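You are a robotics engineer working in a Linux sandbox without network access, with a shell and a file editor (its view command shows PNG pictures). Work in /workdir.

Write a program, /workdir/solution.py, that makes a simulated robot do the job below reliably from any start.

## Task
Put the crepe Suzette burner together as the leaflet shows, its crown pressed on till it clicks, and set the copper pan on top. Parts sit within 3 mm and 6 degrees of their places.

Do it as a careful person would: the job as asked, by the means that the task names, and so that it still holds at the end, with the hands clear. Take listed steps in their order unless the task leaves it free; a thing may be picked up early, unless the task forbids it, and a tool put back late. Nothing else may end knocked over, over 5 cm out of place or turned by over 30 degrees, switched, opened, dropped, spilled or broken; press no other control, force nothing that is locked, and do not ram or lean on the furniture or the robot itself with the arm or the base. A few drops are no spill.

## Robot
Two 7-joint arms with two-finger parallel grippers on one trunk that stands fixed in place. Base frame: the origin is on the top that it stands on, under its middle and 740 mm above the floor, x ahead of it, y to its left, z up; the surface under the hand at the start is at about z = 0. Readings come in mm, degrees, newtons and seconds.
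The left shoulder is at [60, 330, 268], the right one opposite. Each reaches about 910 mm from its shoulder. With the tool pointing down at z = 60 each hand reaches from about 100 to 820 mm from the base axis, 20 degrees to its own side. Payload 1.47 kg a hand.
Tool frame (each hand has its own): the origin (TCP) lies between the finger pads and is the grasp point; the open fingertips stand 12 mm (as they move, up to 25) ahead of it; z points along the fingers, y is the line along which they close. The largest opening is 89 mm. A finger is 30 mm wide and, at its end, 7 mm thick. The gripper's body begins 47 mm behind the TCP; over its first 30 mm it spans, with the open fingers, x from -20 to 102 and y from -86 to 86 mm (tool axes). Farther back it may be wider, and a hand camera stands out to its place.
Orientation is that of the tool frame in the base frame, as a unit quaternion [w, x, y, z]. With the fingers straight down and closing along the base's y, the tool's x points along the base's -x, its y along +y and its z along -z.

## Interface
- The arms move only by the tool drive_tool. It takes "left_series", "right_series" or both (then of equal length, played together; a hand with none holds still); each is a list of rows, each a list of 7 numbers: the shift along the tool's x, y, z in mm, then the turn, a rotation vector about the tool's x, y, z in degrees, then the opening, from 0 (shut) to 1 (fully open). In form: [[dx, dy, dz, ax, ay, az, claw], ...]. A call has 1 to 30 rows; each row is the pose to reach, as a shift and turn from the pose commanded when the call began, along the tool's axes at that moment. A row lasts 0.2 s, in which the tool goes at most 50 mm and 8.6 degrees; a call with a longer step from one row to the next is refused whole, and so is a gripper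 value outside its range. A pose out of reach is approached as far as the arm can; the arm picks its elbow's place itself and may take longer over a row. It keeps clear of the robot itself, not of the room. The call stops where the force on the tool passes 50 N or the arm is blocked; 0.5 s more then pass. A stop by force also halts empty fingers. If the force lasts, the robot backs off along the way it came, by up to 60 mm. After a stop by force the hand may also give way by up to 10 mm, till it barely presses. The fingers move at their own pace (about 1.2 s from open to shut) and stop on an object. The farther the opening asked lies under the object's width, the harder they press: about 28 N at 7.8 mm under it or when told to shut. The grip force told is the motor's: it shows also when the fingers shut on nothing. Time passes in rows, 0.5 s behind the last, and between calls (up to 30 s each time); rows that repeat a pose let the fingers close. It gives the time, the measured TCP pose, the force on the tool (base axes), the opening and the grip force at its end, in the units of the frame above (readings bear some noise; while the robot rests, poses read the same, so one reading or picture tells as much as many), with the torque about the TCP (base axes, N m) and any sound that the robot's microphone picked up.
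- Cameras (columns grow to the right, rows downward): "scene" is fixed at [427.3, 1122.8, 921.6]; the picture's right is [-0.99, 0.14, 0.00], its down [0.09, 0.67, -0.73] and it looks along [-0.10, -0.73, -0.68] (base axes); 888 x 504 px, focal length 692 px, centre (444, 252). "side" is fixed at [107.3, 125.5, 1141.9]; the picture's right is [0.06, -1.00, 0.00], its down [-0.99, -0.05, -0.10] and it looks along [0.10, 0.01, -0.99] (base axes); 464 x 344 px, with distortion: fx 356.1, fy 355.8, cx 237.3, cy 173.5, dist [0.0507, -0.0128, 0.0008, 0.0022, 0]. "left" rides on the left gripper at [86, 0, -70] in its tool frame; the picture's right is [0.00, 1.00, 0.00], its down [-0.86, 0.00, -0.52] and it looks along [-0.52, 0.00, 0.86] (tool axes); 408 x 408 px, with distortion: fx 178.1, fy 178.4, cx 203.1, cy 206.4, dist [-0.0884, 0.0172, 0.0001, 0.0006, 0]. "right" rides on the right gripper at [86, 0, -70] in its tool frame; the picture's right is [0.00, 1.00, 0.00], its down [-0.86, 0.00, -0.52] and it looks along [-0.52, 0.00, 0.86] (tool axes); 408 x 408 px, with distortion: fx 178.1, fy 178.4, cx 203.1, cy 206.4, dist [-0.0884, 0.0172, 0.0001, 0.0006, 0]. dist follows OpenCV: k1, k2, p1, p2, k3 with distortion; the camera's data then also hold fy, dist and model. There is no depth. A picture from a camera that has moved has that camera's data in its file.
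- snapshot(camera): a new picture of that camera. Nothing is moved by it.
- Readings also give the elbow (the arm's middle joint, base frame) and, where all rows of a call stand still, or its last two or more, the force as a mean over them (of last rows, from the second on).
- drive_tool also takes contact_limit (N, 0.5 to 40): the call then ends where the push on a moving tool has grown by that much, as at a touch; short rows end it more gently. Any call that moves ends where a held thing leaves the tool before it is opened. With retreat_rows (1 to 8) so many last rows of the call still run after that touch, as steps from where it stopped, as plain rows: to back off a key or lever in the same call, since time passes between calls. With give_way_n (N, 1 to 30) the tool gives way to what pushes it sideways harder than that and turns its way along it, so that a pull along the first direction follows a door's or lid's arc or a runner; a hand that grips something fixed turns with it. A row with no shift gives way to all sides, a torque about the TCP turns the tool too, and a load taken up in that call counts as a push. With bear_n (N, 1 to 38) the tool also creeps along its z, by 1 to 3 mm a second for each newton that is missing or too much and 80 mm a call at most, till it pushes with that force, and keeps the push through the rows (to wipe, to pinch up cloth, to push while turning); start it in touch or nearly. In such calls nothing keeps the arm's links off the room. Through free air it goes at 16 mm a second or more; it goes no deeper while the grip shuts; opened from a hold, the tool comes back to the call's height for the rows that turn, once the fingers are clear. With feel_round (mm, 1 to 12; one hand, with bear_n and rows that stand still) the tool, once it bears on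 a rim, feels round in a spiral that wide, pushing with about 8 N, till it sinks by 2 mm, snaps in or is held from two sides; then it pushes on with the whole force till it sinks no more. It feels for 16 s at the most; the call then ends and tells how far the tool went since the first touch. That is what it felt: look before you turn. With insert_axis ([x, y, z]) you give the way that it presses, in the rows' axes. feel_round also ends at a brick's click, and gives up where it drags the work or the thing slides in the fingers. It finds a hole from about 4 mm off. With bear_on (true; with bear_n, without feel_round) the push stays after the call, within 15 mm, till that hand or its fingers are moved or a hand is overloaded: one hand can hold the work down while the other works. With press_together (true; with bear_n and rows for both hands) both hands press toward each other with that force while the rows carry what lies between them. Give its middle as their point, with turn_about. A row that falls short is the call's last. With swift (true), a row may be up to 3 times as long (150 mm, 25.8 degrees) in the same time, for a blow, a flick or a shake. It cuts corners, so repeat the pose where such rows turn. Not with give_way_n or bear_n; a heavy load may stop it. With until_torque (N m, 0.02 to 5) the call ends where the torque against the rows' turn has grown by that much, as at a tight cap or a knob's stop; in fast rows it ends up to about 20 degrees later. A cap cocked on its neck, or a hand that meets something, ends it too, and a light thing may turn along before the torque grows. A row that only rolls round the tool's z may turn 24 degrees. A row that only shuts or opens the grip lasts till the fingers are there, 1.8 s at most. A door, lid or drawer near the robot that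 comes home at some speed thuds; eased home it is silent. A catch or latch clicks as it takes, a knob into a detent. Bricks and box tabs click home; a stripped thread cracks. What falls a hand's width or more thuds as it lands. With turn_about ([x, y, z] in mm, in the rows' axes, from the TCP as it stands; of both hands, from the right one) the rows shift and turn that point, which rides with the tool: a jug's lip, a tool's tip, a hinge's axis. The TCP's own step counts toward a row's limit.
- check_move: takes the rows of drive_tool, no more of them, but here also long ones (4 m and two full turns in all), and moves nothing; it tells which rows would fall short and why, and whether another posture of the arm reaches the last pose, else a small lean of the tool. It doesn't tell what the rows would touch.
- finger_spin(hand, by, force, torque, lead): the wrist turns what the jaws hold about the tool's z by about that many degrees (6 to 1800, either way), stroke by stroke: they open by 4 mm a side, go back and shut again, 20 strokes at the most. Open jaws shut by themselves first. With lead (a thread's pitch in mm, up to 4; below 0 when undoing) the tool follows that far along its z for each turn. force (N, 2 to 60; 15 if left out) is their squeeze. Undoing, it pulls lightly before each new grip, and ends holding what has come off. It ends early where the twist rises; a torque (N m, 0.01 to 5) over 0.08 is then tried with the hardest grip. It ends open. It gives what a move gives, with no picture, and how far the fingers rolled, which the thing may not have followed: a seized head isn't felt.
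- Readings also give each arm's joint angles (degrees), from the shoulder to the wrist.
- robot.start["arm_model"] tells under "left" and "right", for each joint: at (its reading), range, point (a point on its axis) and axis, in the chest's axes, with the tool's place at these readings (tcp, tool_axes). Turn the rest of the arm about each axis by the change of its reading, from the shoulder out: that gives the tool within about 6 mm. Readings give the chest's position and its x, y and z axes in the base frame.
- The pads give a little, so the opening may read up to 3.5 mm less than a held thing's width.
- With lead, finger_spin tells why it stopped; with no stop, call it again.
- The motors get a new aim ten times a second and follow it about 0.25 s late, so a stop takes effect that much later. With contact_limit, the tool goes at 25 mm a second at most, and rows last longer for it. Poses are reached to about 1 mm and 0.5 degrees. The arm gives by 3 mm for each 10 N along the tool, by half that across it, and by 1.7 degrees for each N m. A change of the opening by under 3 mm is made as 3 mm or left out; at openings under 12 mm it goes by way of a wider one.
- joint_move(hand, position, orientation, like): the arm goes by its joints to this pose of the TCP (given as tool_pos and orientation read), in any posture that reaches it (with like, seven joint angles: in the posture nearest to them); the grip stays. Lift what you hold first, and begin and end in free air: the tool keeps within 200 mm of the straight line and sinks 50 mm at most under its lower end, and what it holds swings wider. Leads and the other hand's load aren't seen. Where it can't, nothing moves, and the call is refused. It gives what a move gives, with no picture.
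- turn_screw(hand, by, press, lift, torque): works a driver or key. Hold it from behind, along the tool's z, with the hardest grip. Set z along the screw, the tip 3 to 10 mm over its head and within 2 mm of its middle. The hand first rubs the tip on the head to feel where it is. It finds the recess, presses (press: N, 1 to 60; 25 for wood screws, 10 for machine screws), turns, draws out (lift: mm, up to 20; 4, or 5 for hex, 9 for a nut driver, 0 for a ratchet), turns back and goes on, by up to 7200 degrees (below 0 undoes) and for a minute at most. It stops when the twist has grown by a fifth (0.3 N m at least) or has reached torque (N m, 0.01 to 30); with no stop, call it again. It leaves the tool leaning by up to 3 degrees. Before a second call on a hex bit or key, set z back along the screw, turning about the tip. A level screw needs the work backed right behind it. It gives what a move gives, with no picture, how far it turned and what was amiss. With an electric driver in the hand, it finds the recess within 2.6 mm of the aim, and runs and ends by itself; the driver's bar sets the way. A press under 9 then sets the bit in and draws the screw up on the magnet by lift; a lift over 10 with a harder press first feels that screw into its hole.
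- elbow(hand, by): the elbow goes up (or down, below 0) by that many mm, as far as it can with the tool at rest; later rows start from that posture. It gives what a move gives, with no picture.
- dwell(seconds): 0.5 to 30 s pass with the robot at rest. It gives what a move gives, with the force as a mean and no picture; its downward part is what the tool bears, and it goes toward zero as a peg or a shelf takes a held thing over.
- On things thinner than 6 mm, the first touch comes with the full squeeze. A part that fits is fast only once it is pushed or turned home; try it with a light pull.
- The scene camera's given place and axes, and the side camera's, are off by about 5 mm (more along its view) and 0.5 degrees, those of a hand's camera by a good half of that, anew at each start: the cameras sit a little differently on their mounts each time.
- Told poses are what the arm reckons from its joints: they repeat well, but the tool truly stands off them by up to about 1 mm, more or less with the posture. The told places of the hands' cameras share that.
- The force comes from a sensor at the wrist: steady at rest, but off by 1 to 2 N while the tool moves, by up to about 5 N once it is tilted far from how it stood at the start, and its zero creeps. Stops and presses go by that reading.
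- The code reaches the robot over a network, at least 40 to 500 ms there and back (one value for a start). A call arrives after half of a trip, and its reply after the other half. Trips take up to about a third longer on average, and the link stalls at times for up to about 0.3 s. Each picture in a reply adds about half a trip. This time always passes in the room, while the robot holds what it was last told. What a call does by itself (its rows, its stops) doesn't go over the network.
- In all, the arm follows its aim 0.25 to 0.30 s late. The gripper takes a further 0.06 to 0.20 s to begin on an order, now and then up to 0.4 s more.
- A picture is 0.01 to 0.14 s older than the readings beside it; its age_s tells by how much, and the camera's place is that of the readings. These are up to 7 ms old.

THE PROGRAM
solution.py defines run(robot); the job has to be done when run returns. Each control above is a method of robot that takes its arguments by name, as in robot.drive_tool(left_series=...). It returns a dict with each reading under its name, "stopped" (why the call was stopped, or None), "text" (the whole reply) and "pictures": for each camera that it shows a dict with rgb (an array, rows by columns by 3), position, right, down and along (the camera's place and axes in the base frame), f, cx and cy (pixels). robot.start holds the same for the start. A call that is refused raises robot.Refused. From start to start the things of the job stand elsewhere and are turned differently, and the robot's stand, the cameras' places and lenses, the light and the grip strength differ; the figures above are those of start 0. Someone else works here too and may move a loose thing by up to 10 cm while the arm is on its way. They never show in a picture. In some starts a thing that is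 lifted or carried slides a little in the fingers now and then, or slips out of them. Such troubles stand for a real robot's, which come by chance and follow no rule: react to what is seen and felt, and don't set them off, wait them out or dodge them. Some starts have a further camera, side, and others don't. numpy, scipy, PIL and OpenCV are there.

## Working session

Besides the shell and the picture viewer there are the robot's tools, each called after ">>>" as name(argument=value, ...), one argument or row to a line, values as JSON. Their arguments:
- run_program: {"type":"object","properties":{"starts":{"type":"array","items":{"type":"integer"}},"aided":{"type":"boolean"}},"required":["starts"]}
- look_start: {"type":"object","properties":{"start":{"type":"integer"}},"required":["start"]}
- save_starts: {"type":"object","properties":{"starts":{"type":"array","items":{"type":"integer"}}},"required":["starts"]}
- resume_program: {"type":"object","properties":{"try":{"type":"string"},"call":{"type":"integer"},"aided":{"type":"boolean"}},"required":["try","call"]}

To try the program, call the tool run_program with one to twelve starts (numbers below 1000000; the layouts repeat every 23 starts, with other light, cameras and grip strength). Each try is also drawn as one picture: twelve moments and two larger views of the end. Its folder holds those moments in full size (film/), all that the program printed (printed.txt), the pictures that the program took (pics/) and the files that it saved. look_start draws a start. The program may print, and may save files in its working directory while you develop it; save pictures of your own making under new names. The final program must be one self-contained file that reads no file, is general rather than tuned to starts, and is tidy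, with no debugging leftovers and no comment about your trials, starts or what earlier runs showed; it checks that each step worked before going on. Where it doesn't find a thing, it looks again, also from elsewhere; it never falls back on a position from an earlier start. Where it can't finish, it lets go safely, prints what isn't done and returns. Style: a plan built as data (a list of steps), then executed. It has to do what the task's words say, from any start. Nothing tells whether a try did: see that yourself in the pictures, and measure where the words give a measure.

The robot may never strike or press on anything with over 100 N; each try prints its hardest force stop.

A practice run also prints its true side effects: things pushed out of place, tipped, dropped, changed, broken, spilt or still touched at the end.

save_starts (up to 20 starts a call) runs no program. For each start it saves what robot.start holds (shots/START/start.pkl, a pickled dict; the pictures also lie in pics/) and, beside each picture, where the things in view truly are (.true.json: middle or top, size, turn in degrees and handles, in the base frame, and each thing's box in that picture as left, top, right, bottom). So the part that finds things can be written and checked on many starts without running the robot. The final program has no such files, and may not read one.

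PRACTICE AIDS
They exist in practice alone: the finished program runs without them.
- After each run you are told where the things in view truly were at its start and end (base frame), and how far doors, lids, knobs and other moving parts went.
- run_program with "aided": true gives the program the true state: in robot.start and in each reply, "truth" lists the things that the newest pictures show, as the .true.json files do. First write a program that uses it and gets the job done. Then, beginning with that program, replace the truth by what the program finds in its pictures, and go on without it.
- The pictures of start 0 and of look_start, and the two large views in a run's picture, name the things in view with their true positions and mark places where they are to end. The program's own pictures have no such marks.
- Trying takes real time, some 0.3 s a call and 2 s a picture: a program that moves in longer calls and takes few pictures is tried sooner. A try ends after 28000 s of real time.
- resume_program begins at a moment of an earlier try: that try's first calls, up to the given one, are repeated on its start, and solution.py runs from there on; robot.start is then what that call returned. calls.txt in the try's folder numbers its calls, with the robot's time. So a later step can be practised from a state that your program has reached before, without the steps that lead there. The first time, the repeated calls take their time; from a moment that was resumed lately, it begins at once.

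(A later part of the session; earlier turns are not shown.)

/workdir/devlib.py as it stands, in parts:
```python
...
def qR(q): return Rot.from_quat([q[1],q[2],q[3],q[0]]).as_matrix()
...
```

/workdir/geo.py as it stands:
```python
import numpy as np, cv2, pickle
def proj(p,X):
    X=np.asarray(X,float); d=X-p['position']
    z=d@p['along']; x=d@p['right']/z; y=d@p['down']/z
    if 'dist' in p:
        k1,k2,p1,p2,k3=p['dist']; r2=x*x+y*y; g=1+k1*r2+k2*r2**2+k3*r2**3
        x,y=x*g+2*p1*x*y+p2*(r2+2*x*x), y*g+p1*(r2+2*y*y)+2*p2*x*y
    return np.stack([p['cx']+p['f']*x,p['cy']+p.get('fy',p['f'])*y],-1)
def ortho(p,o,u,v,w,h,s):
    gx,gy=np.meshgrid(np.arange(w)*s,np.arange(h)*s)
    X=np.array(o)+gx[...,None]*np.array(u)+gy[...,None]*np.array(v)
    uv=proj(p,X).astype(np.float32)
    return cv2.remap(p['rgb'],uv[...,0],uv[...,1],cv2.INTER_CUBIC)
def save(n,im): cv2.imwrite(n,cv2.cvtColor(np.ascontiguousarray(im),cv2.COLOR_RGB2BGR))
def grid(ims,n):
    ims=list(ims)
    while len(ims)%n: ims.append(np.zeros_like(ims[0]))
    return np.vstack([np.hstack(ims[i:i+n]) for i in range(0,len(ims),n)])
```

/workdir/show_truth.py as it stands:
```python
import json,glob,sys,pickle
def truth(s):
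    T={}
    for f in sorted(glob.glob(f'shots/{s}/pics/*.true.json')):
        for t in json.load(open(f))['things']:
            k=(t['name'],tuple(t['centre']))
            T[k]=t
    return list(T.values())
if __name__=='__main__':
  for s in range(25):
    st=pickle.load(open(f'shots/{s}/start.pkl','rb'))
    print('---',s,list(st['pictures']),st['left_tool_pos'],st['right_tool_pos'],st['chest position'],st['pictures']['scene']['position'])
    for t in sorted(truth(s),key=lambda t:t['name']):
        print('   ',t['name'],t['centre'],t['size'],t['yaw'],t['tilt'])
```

View /workdir/v/a.png

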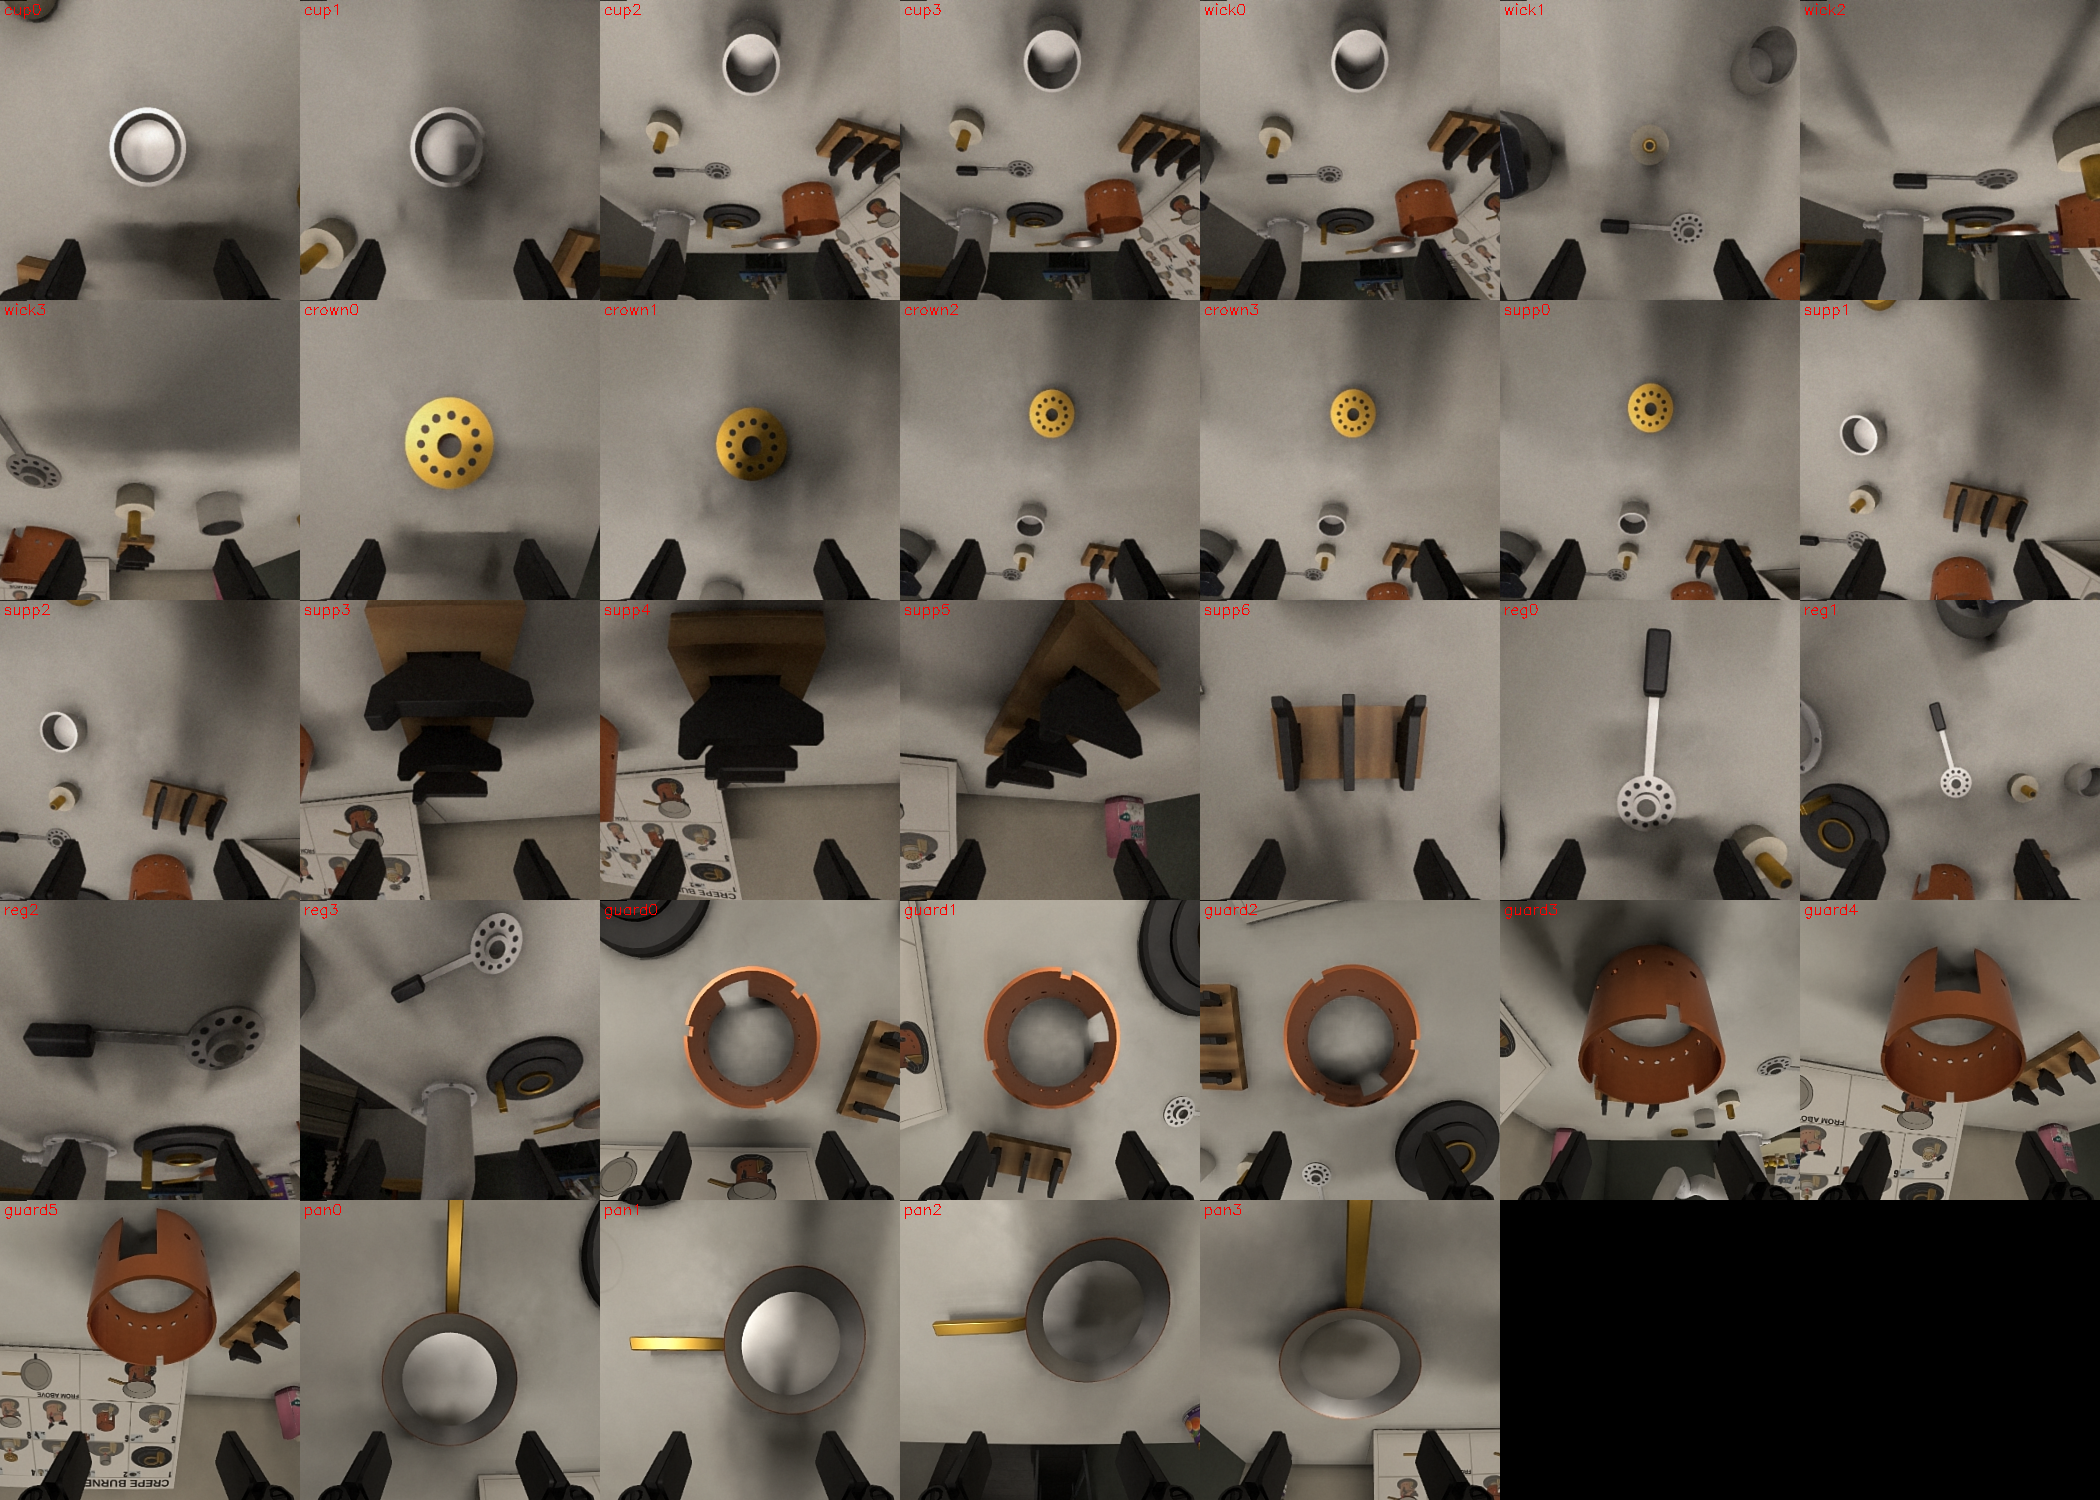

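View /workdir/v/scenes1.png

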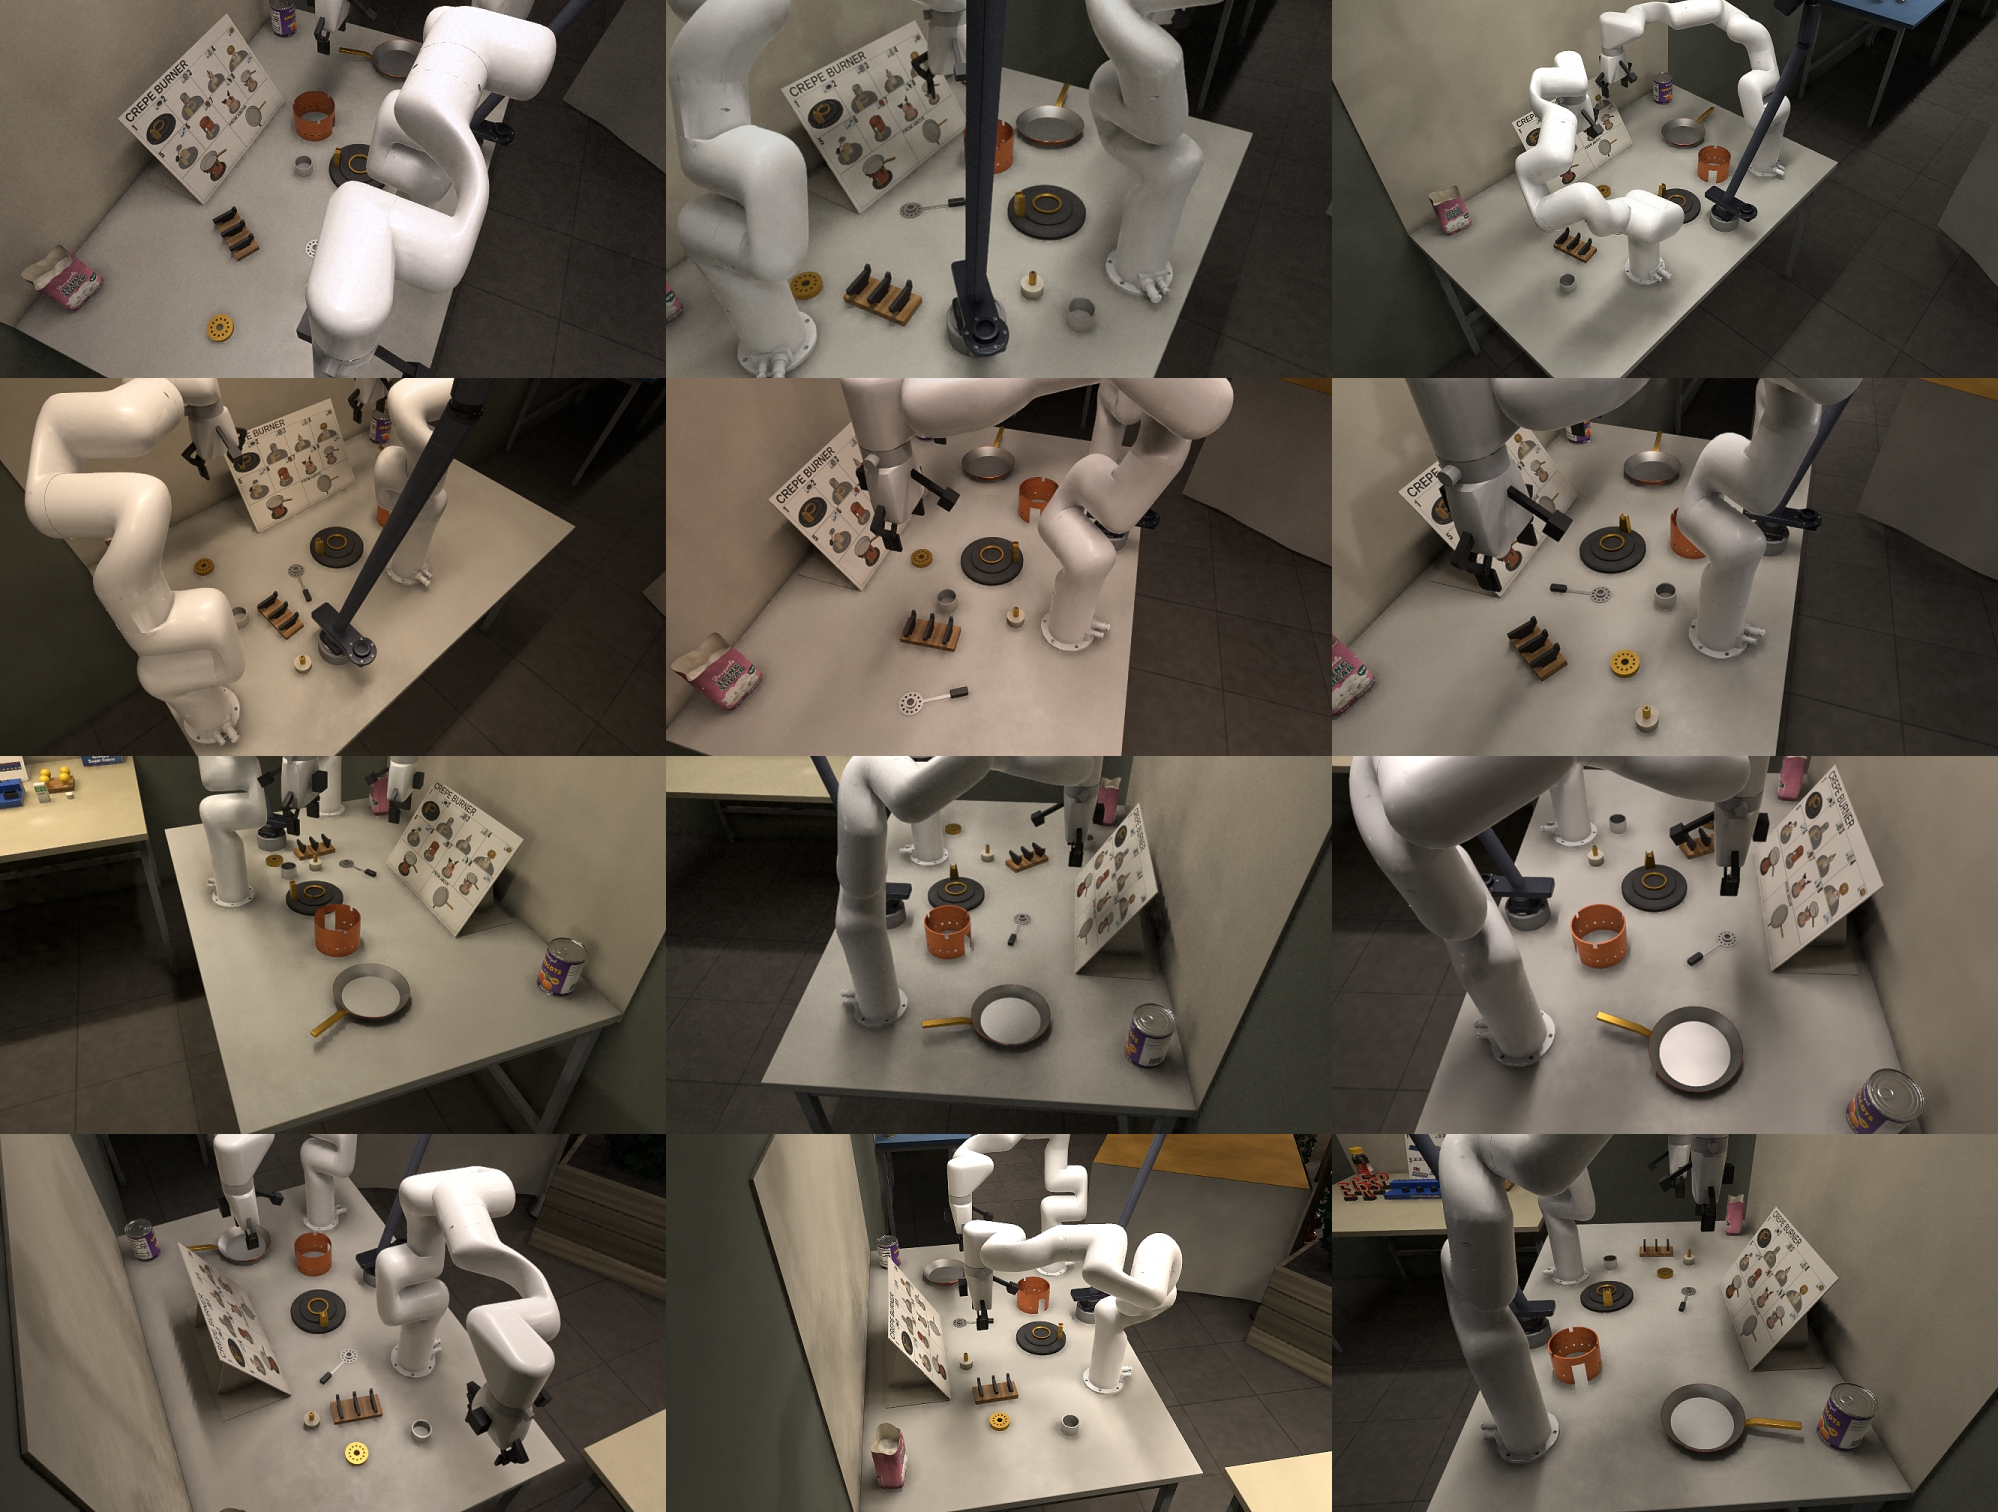

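```bash
cd /workdir; python3 -c "
from geo import *
from show_truth import truth
ims=[]
for s in range(23):
    im=np.full((420,300,3),255,np.uint8)
    P=lambda x,y:(int((x+200)/4),int((840-y)/4))
    for y in (330,-330):
        cv2.circle(im,P(60,y),16,(0,0,255),1); cv2.circle(im,P(60,y),175,(200,200,255),1)
    cv2.circle(im,P(0,0),14,(0,0,0),-1)
    for t in truth(s):
        c=t['centre'];w,h,_=t['size'];a=np.radians(t['yaw']);R=np.array([[np.cos(a),-np.sin(a)],[np.sin(a),np.cos(a)]])
        col={'burner base':(0,0,0),'copper wind guard':(255,100,0),'copper pan':(200,0,200),'burner crown':(200,160,0),'wick block':(0,160,0)}.get(t['name'],(100,100,100))
        if w==h:
            cv2.circle(im,P(*c[:2]),int(w/8),col,1)
            if w>100: cv2.line(im,P(*c[:2]),P(*(c[:2]+R@[0,-w/2])),col,1)
        else:
            cv2.polylines(im,[np.array([P(*(c[:2]+R@[i*w/2,j*h/2])) for i,j in((1,1),(1,-1),(-1,-1),(-1,1))])],True,col)
            if t['name']=='copper pan': cv2.circle(im,P(*(c[:2]+R@[-55,0])),22,col,1)
    st=pickle.load(open(f'shots/{s}/start.pkl','rb'))
    for h in('left','right'): cv2.drawMarker(im,P(*st[h+'_tool_pos'][:2]),(255,0,0),0,8)
    cv2.putText(im,str(s),(3,20),0,0.7,(255,0,0)); im[:,-1]=0; im[-1]=0; ims.append(im)
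save('v/a.png',grid(ims,6))
print([ (s,list(pickle.load(open(f'shots/{s}/start.pkl','rb'))['pictures'])) for s in range(40) if len(pickle.load(open(f'shots/{s}/start.pkl','rb'))['pictures'])!=4])
"
```

```text
[]
```

View /workdir/v/a.png

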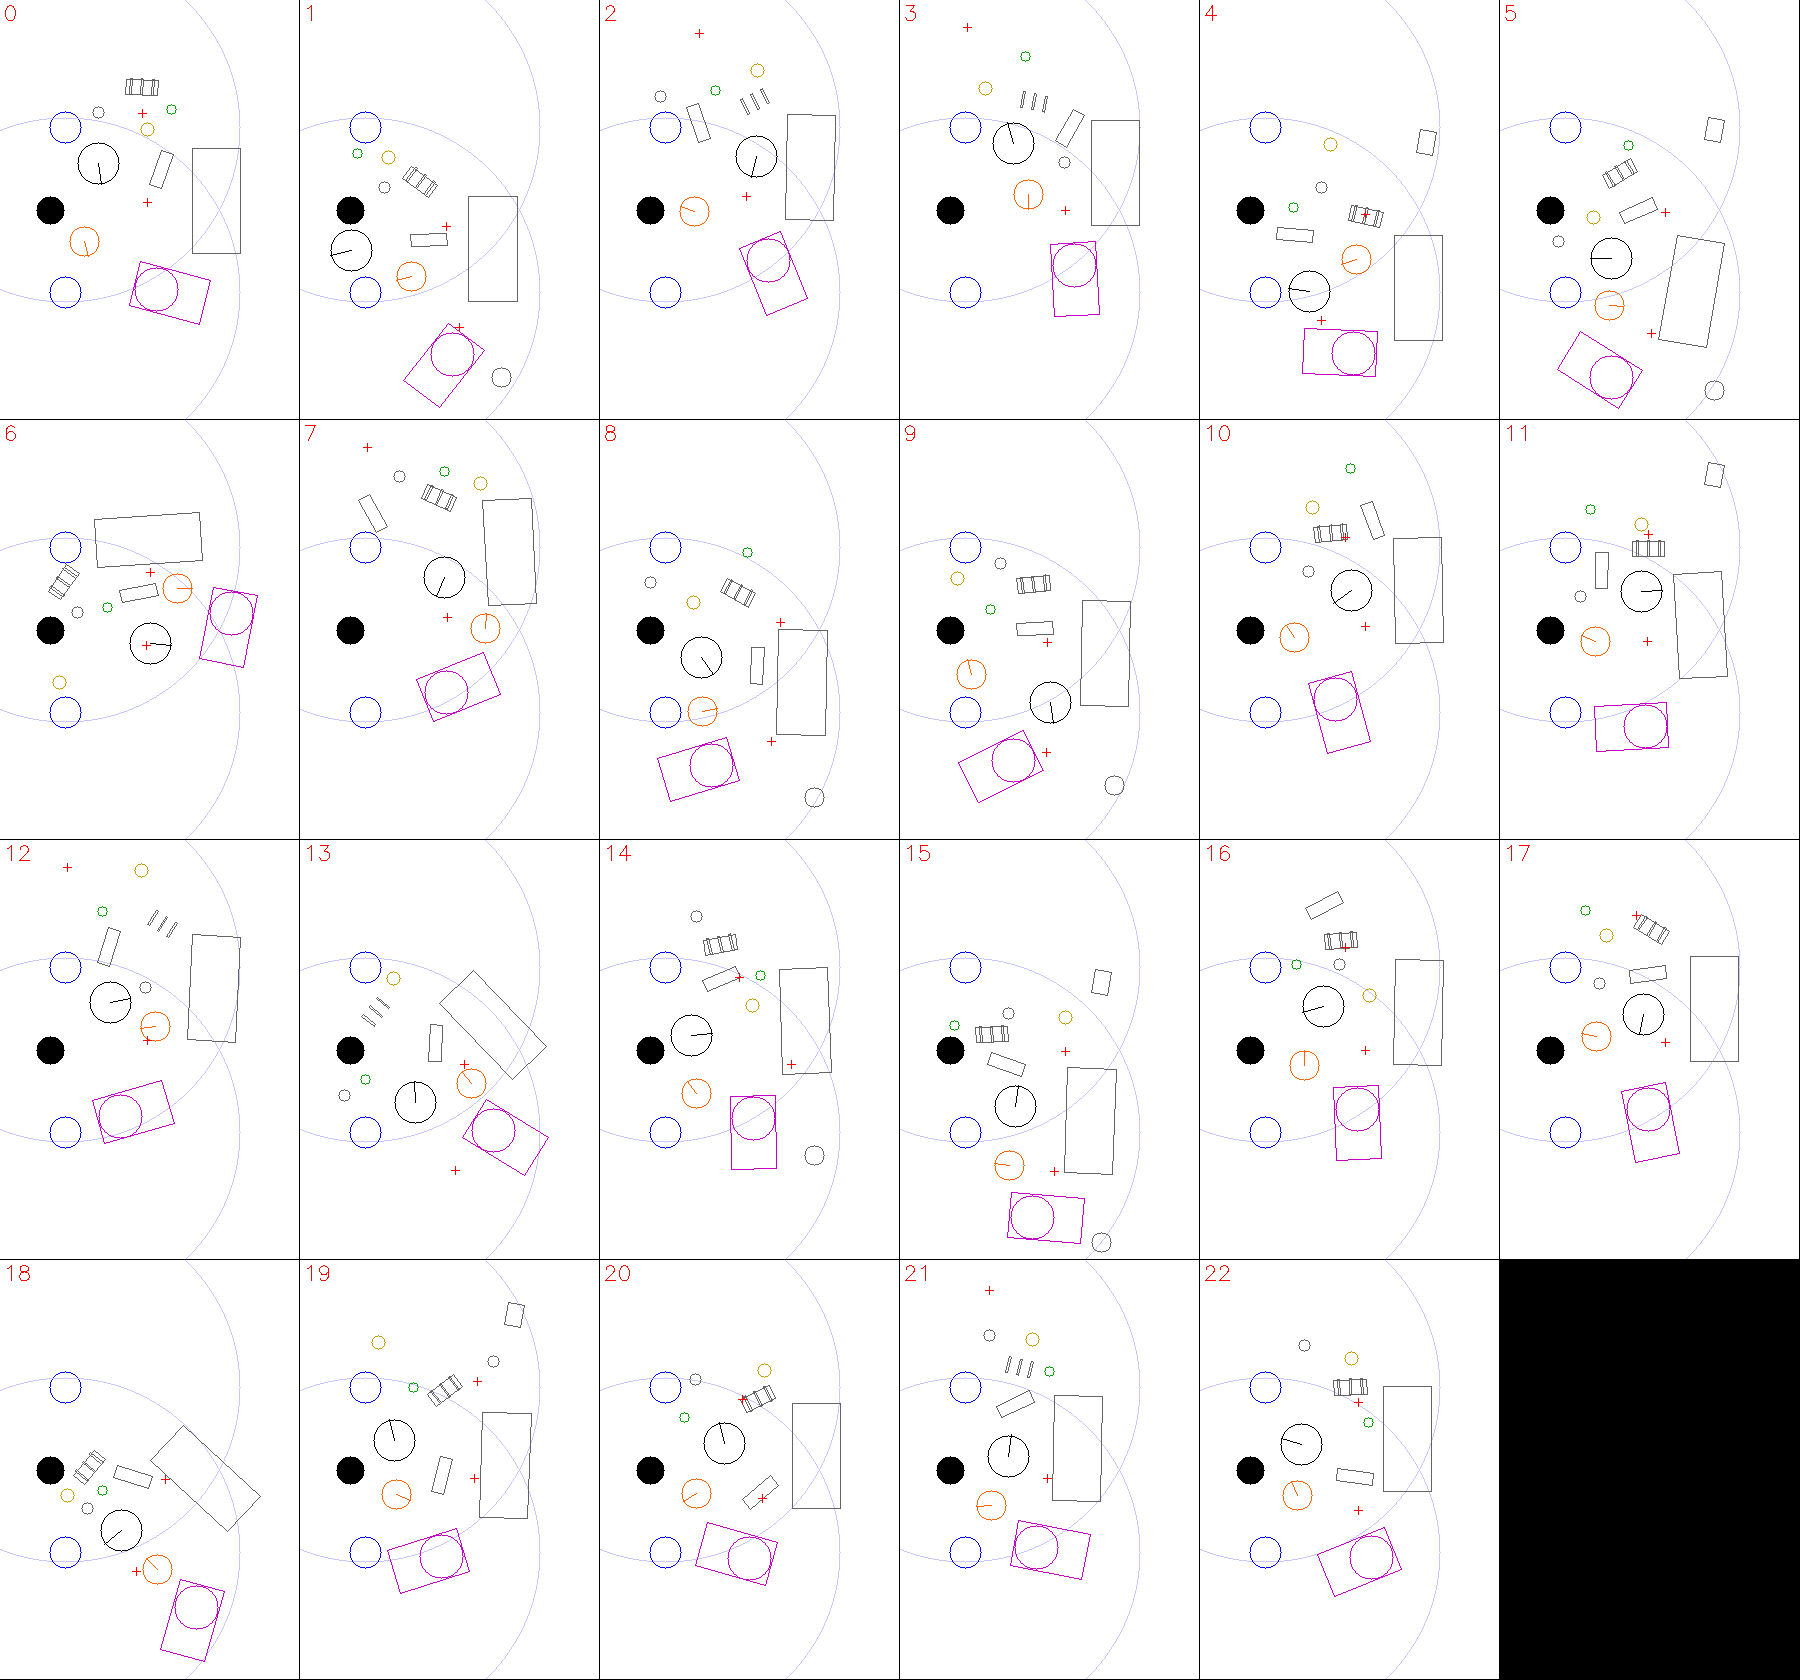

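```bash
cd /workdir; python3 -c "
from geo import *
ims=[]
for s in (1,2,7,9,13,15,14,20,21,22,6,12):
    st=pickle.load(open(f'shots/{s}/start.pkl','rb')); p=st['pictures']['scene']
    im=cv2.resize(p['rgb'],None,fx=2.5,fy=2.5,interpolation=cv2.INTER_CUBIC)
    im=np.clip(im*1.4,0,255).astype(np.uint8)
    def L(X,c):
        cv2.polylines(im,[np.int32((proj(p,X)+.5)*2.5)],False,c,1,cv2.LINE_AA)
    a=np.linspace(0,6.3,40)
    L(np.c_[45*np.cos(a),45*np.sin(a),0*a],(0,255,0))
    L([[0,0,0],[0,0,100]],(255,0,0));L([[0,0,0],[100,0,0]],(255,255,0))
    c=np.int32(proj(p,[0,0,110])*2.5)
    im=cv2.copyMakeBorder(im,300,300,300,300,0)
    ims.append(im[c[1]+300-230:c[1]+300+200,c[0]+300-200:c[0]+300+200])
    print(s,st['pictures']['side']['position'])
save('v/a.png',grid(ims,4))
"
```

```text
1 [-297.2  349.   929.4]
2 [ 505.6 1006.4  718.8]
7 [-106.9  649.3 1032.5]
9 [-1003.3 -1443.4  1605.1]
13 [-1132.8   313.8  1155.9]
15 [  463.2 -1414.   1555.9]
14 [ 315.6 1396.2 1287.7]
20 [-147.2  204.  1453.6]
21 [-358.  -451.8  803.9]
22 [ -32.6   84.9 1121.3]
6 [1759.  -474.8 1070.4]
12 [ 329.4 1416.6 1504.5]
```

View /workdir/v/a.png

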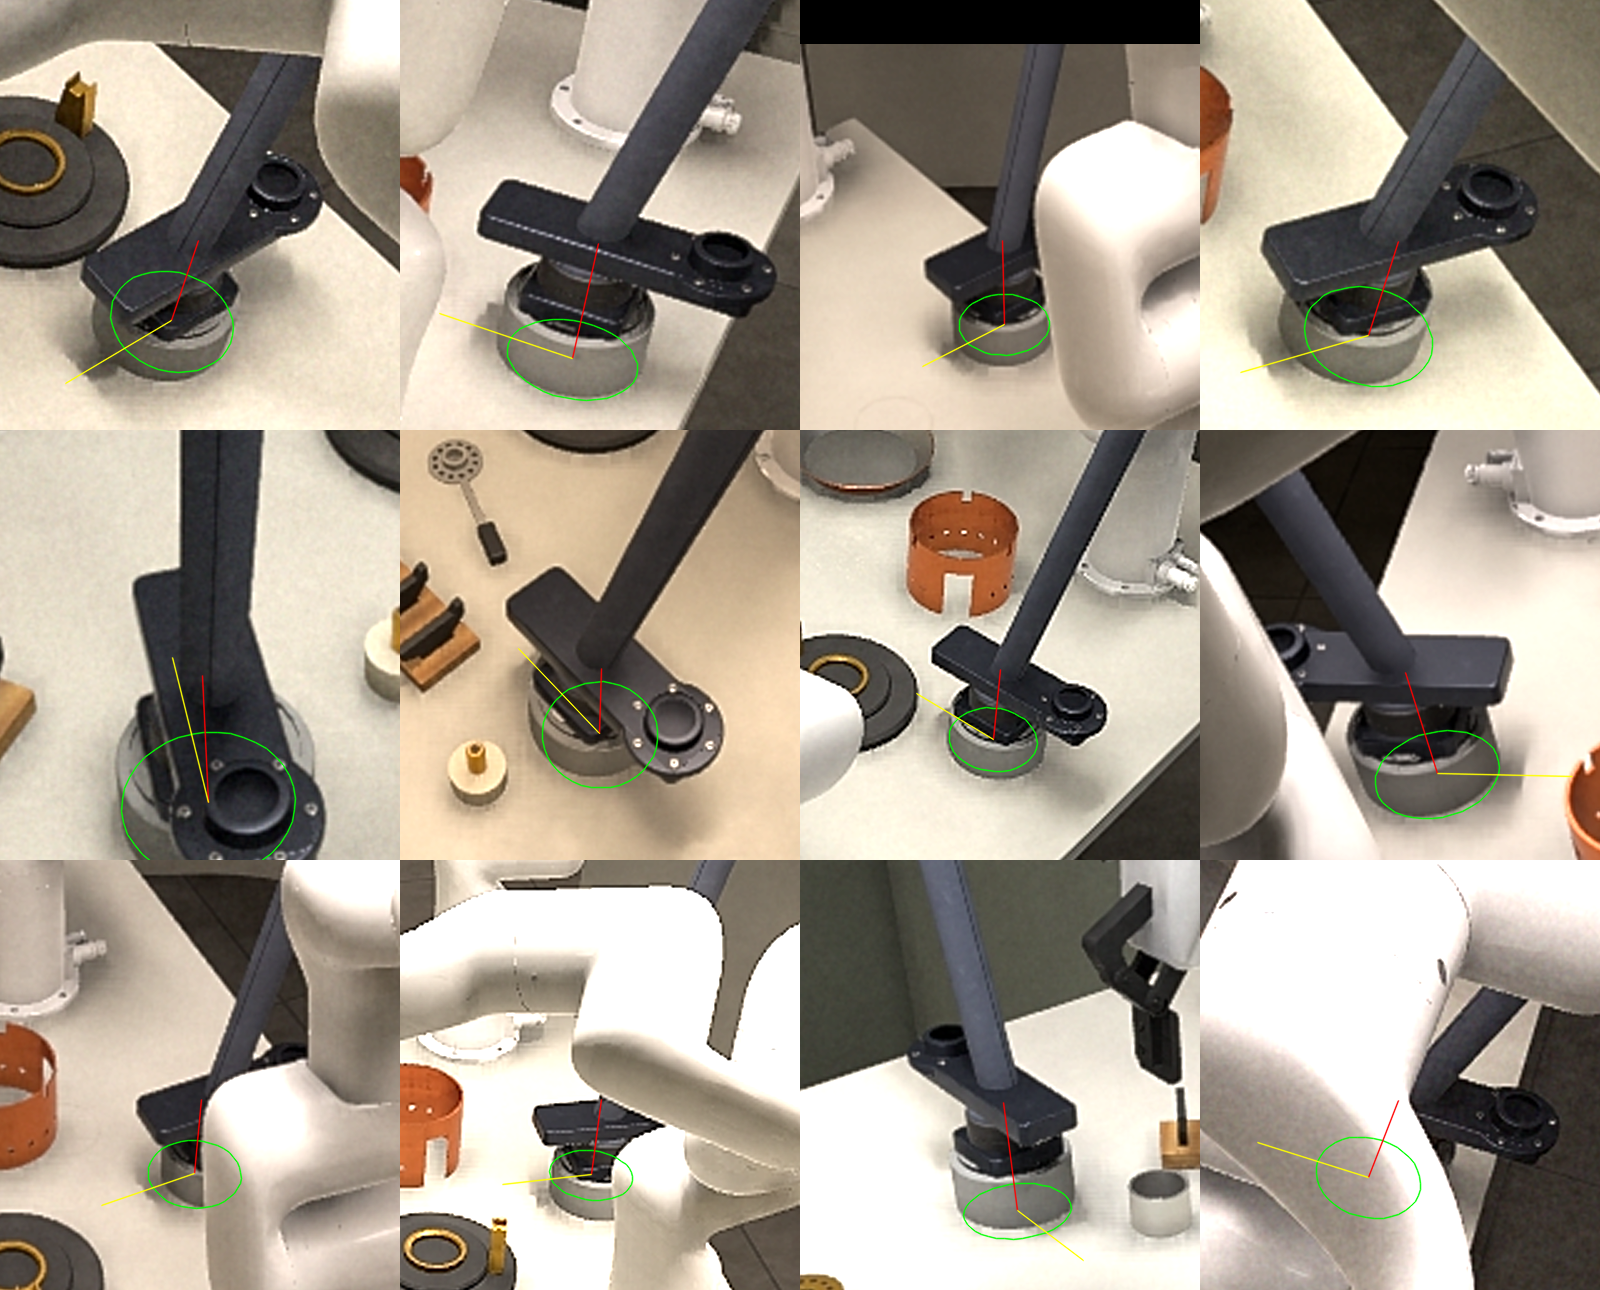

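```bash
cd /workdir
cat > kin.py <<'E'
import numpy as np
def spin(axis, deg):
    a = np.radians(np.asarray(deg, float))
    i, j = ((1, 2), (2, 0), (0, 1))[axis]
    m = np.zeros(a.shape + (3, 3))
    m[..., axis, axis] = 1
    m[..., i, i] = m[..., j, j] = np.cos(a)
    m[..., j, i] = np.sin(a)
    m[..., i, j] = -np.sin(a)
    return m
def wrap(a): return (np.asarray(a)+180)%360-180
UPPER=np.array([52.5,0,293.]); FORE=np.array([-77.5,0,342.5]); HAND=np.array([-76,0,247.])
class Kin:
    def __init__(s,hand):
        s.sh=np.array([60,330. if hand=='left' else -330.,268])
        s.sign=np.array([-1,1,-1,1,-1,1,-1.]) if hand=='left' else np.ones(7)
        s.lo=np.array([-175,-116,-175,-3,-175,-95,-175.]); s.hi=np.array([175,118,175,181,175,178,175.])
    def frames(s,q):
        q=np.asarray(q,float)*s.sign; R=np.eye(3); Rs=[]
        for i in range(7):
            R=R@spin(1 if i%2 else 2,q[...,i]); Rs.append(R)
        sh=np.broadcast_to(s.sh,q.shape[:-1]+(3,))
        el=sh+Rs[2]@UPPER; wr=el+Rs[4]@FORE*0+Rs[3]@FORE; tcp=wr+Rs[5]@HAND
        Rs[6]=Rs[6]*[-1,-1,1]
        return [sh,sh,sh,el,wr,wr,tcp],Rs
E
python3 -c "
from geo import *
from kin import *
from devlib import qR
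ims=[]
for s in (0,2,14,15,21,22):
    st=pickle.load(open(f'shots/{s}/start.pkl','rb')); p=st['pictures']['scene']
    im=p['rgb'].copy()
    for h in('left','right'):
        k=Kin(h); o,R=k.frames(st[h+'_joint angles'])
        print(np.round(o[-1]-st[h+'_tool_pos'],1),np.abs(R[6]-qR(st[h+'_orientation'])).max().round(3))
        def L(X,c): cv2.polylines(im,[np.int32(proj(p,X)+.5)],False,c,1,cv2.LINE_AA)
        L([o[0]*[1,1,0],o[0],o[0]+R[2]@[0,0,293],o[3],o[3]+R[3]@[-77.5,0,0],o[4],o[4]+R[5]@[-76,0,0],o[6]],(255,0,0))
        for i,j in((0,1),(3,3),(4,5)):
            L([o[i],o[i]+R[j]@[0,100,0]],(0,200,0)); L([o[i],o[i]-R[j]@[0,100,0]],(0,0,255))
    L([[0,0,105],[-150,0,600]],(255,255,0))
    ims.append(im)
save('v/a.png',grid(ims,2))
"
```

```text
[ 0.3 -0.3 -0.2] 0.0
[ 0.4 -0.7 -0.6] 0.001
[-0.2 -0.1 -0.5] 0.001
[-0.2  0.6  0.6] 0.002
[-0.2 -0.  -0.4] 0.002
[ 0.3 -0.5 -0.1] 0.002
[0.5 0.3 0.4] 0.003
[ 0.   0.2 -0.4] 0.002
[-0.4  0.1 -0.5] 0.001
[ 0.4 -0.  -0. ] 0.001
[-0.3  0.3 -0.2] 0.002
[-0.1  0.4 -0.3] 0.001
```

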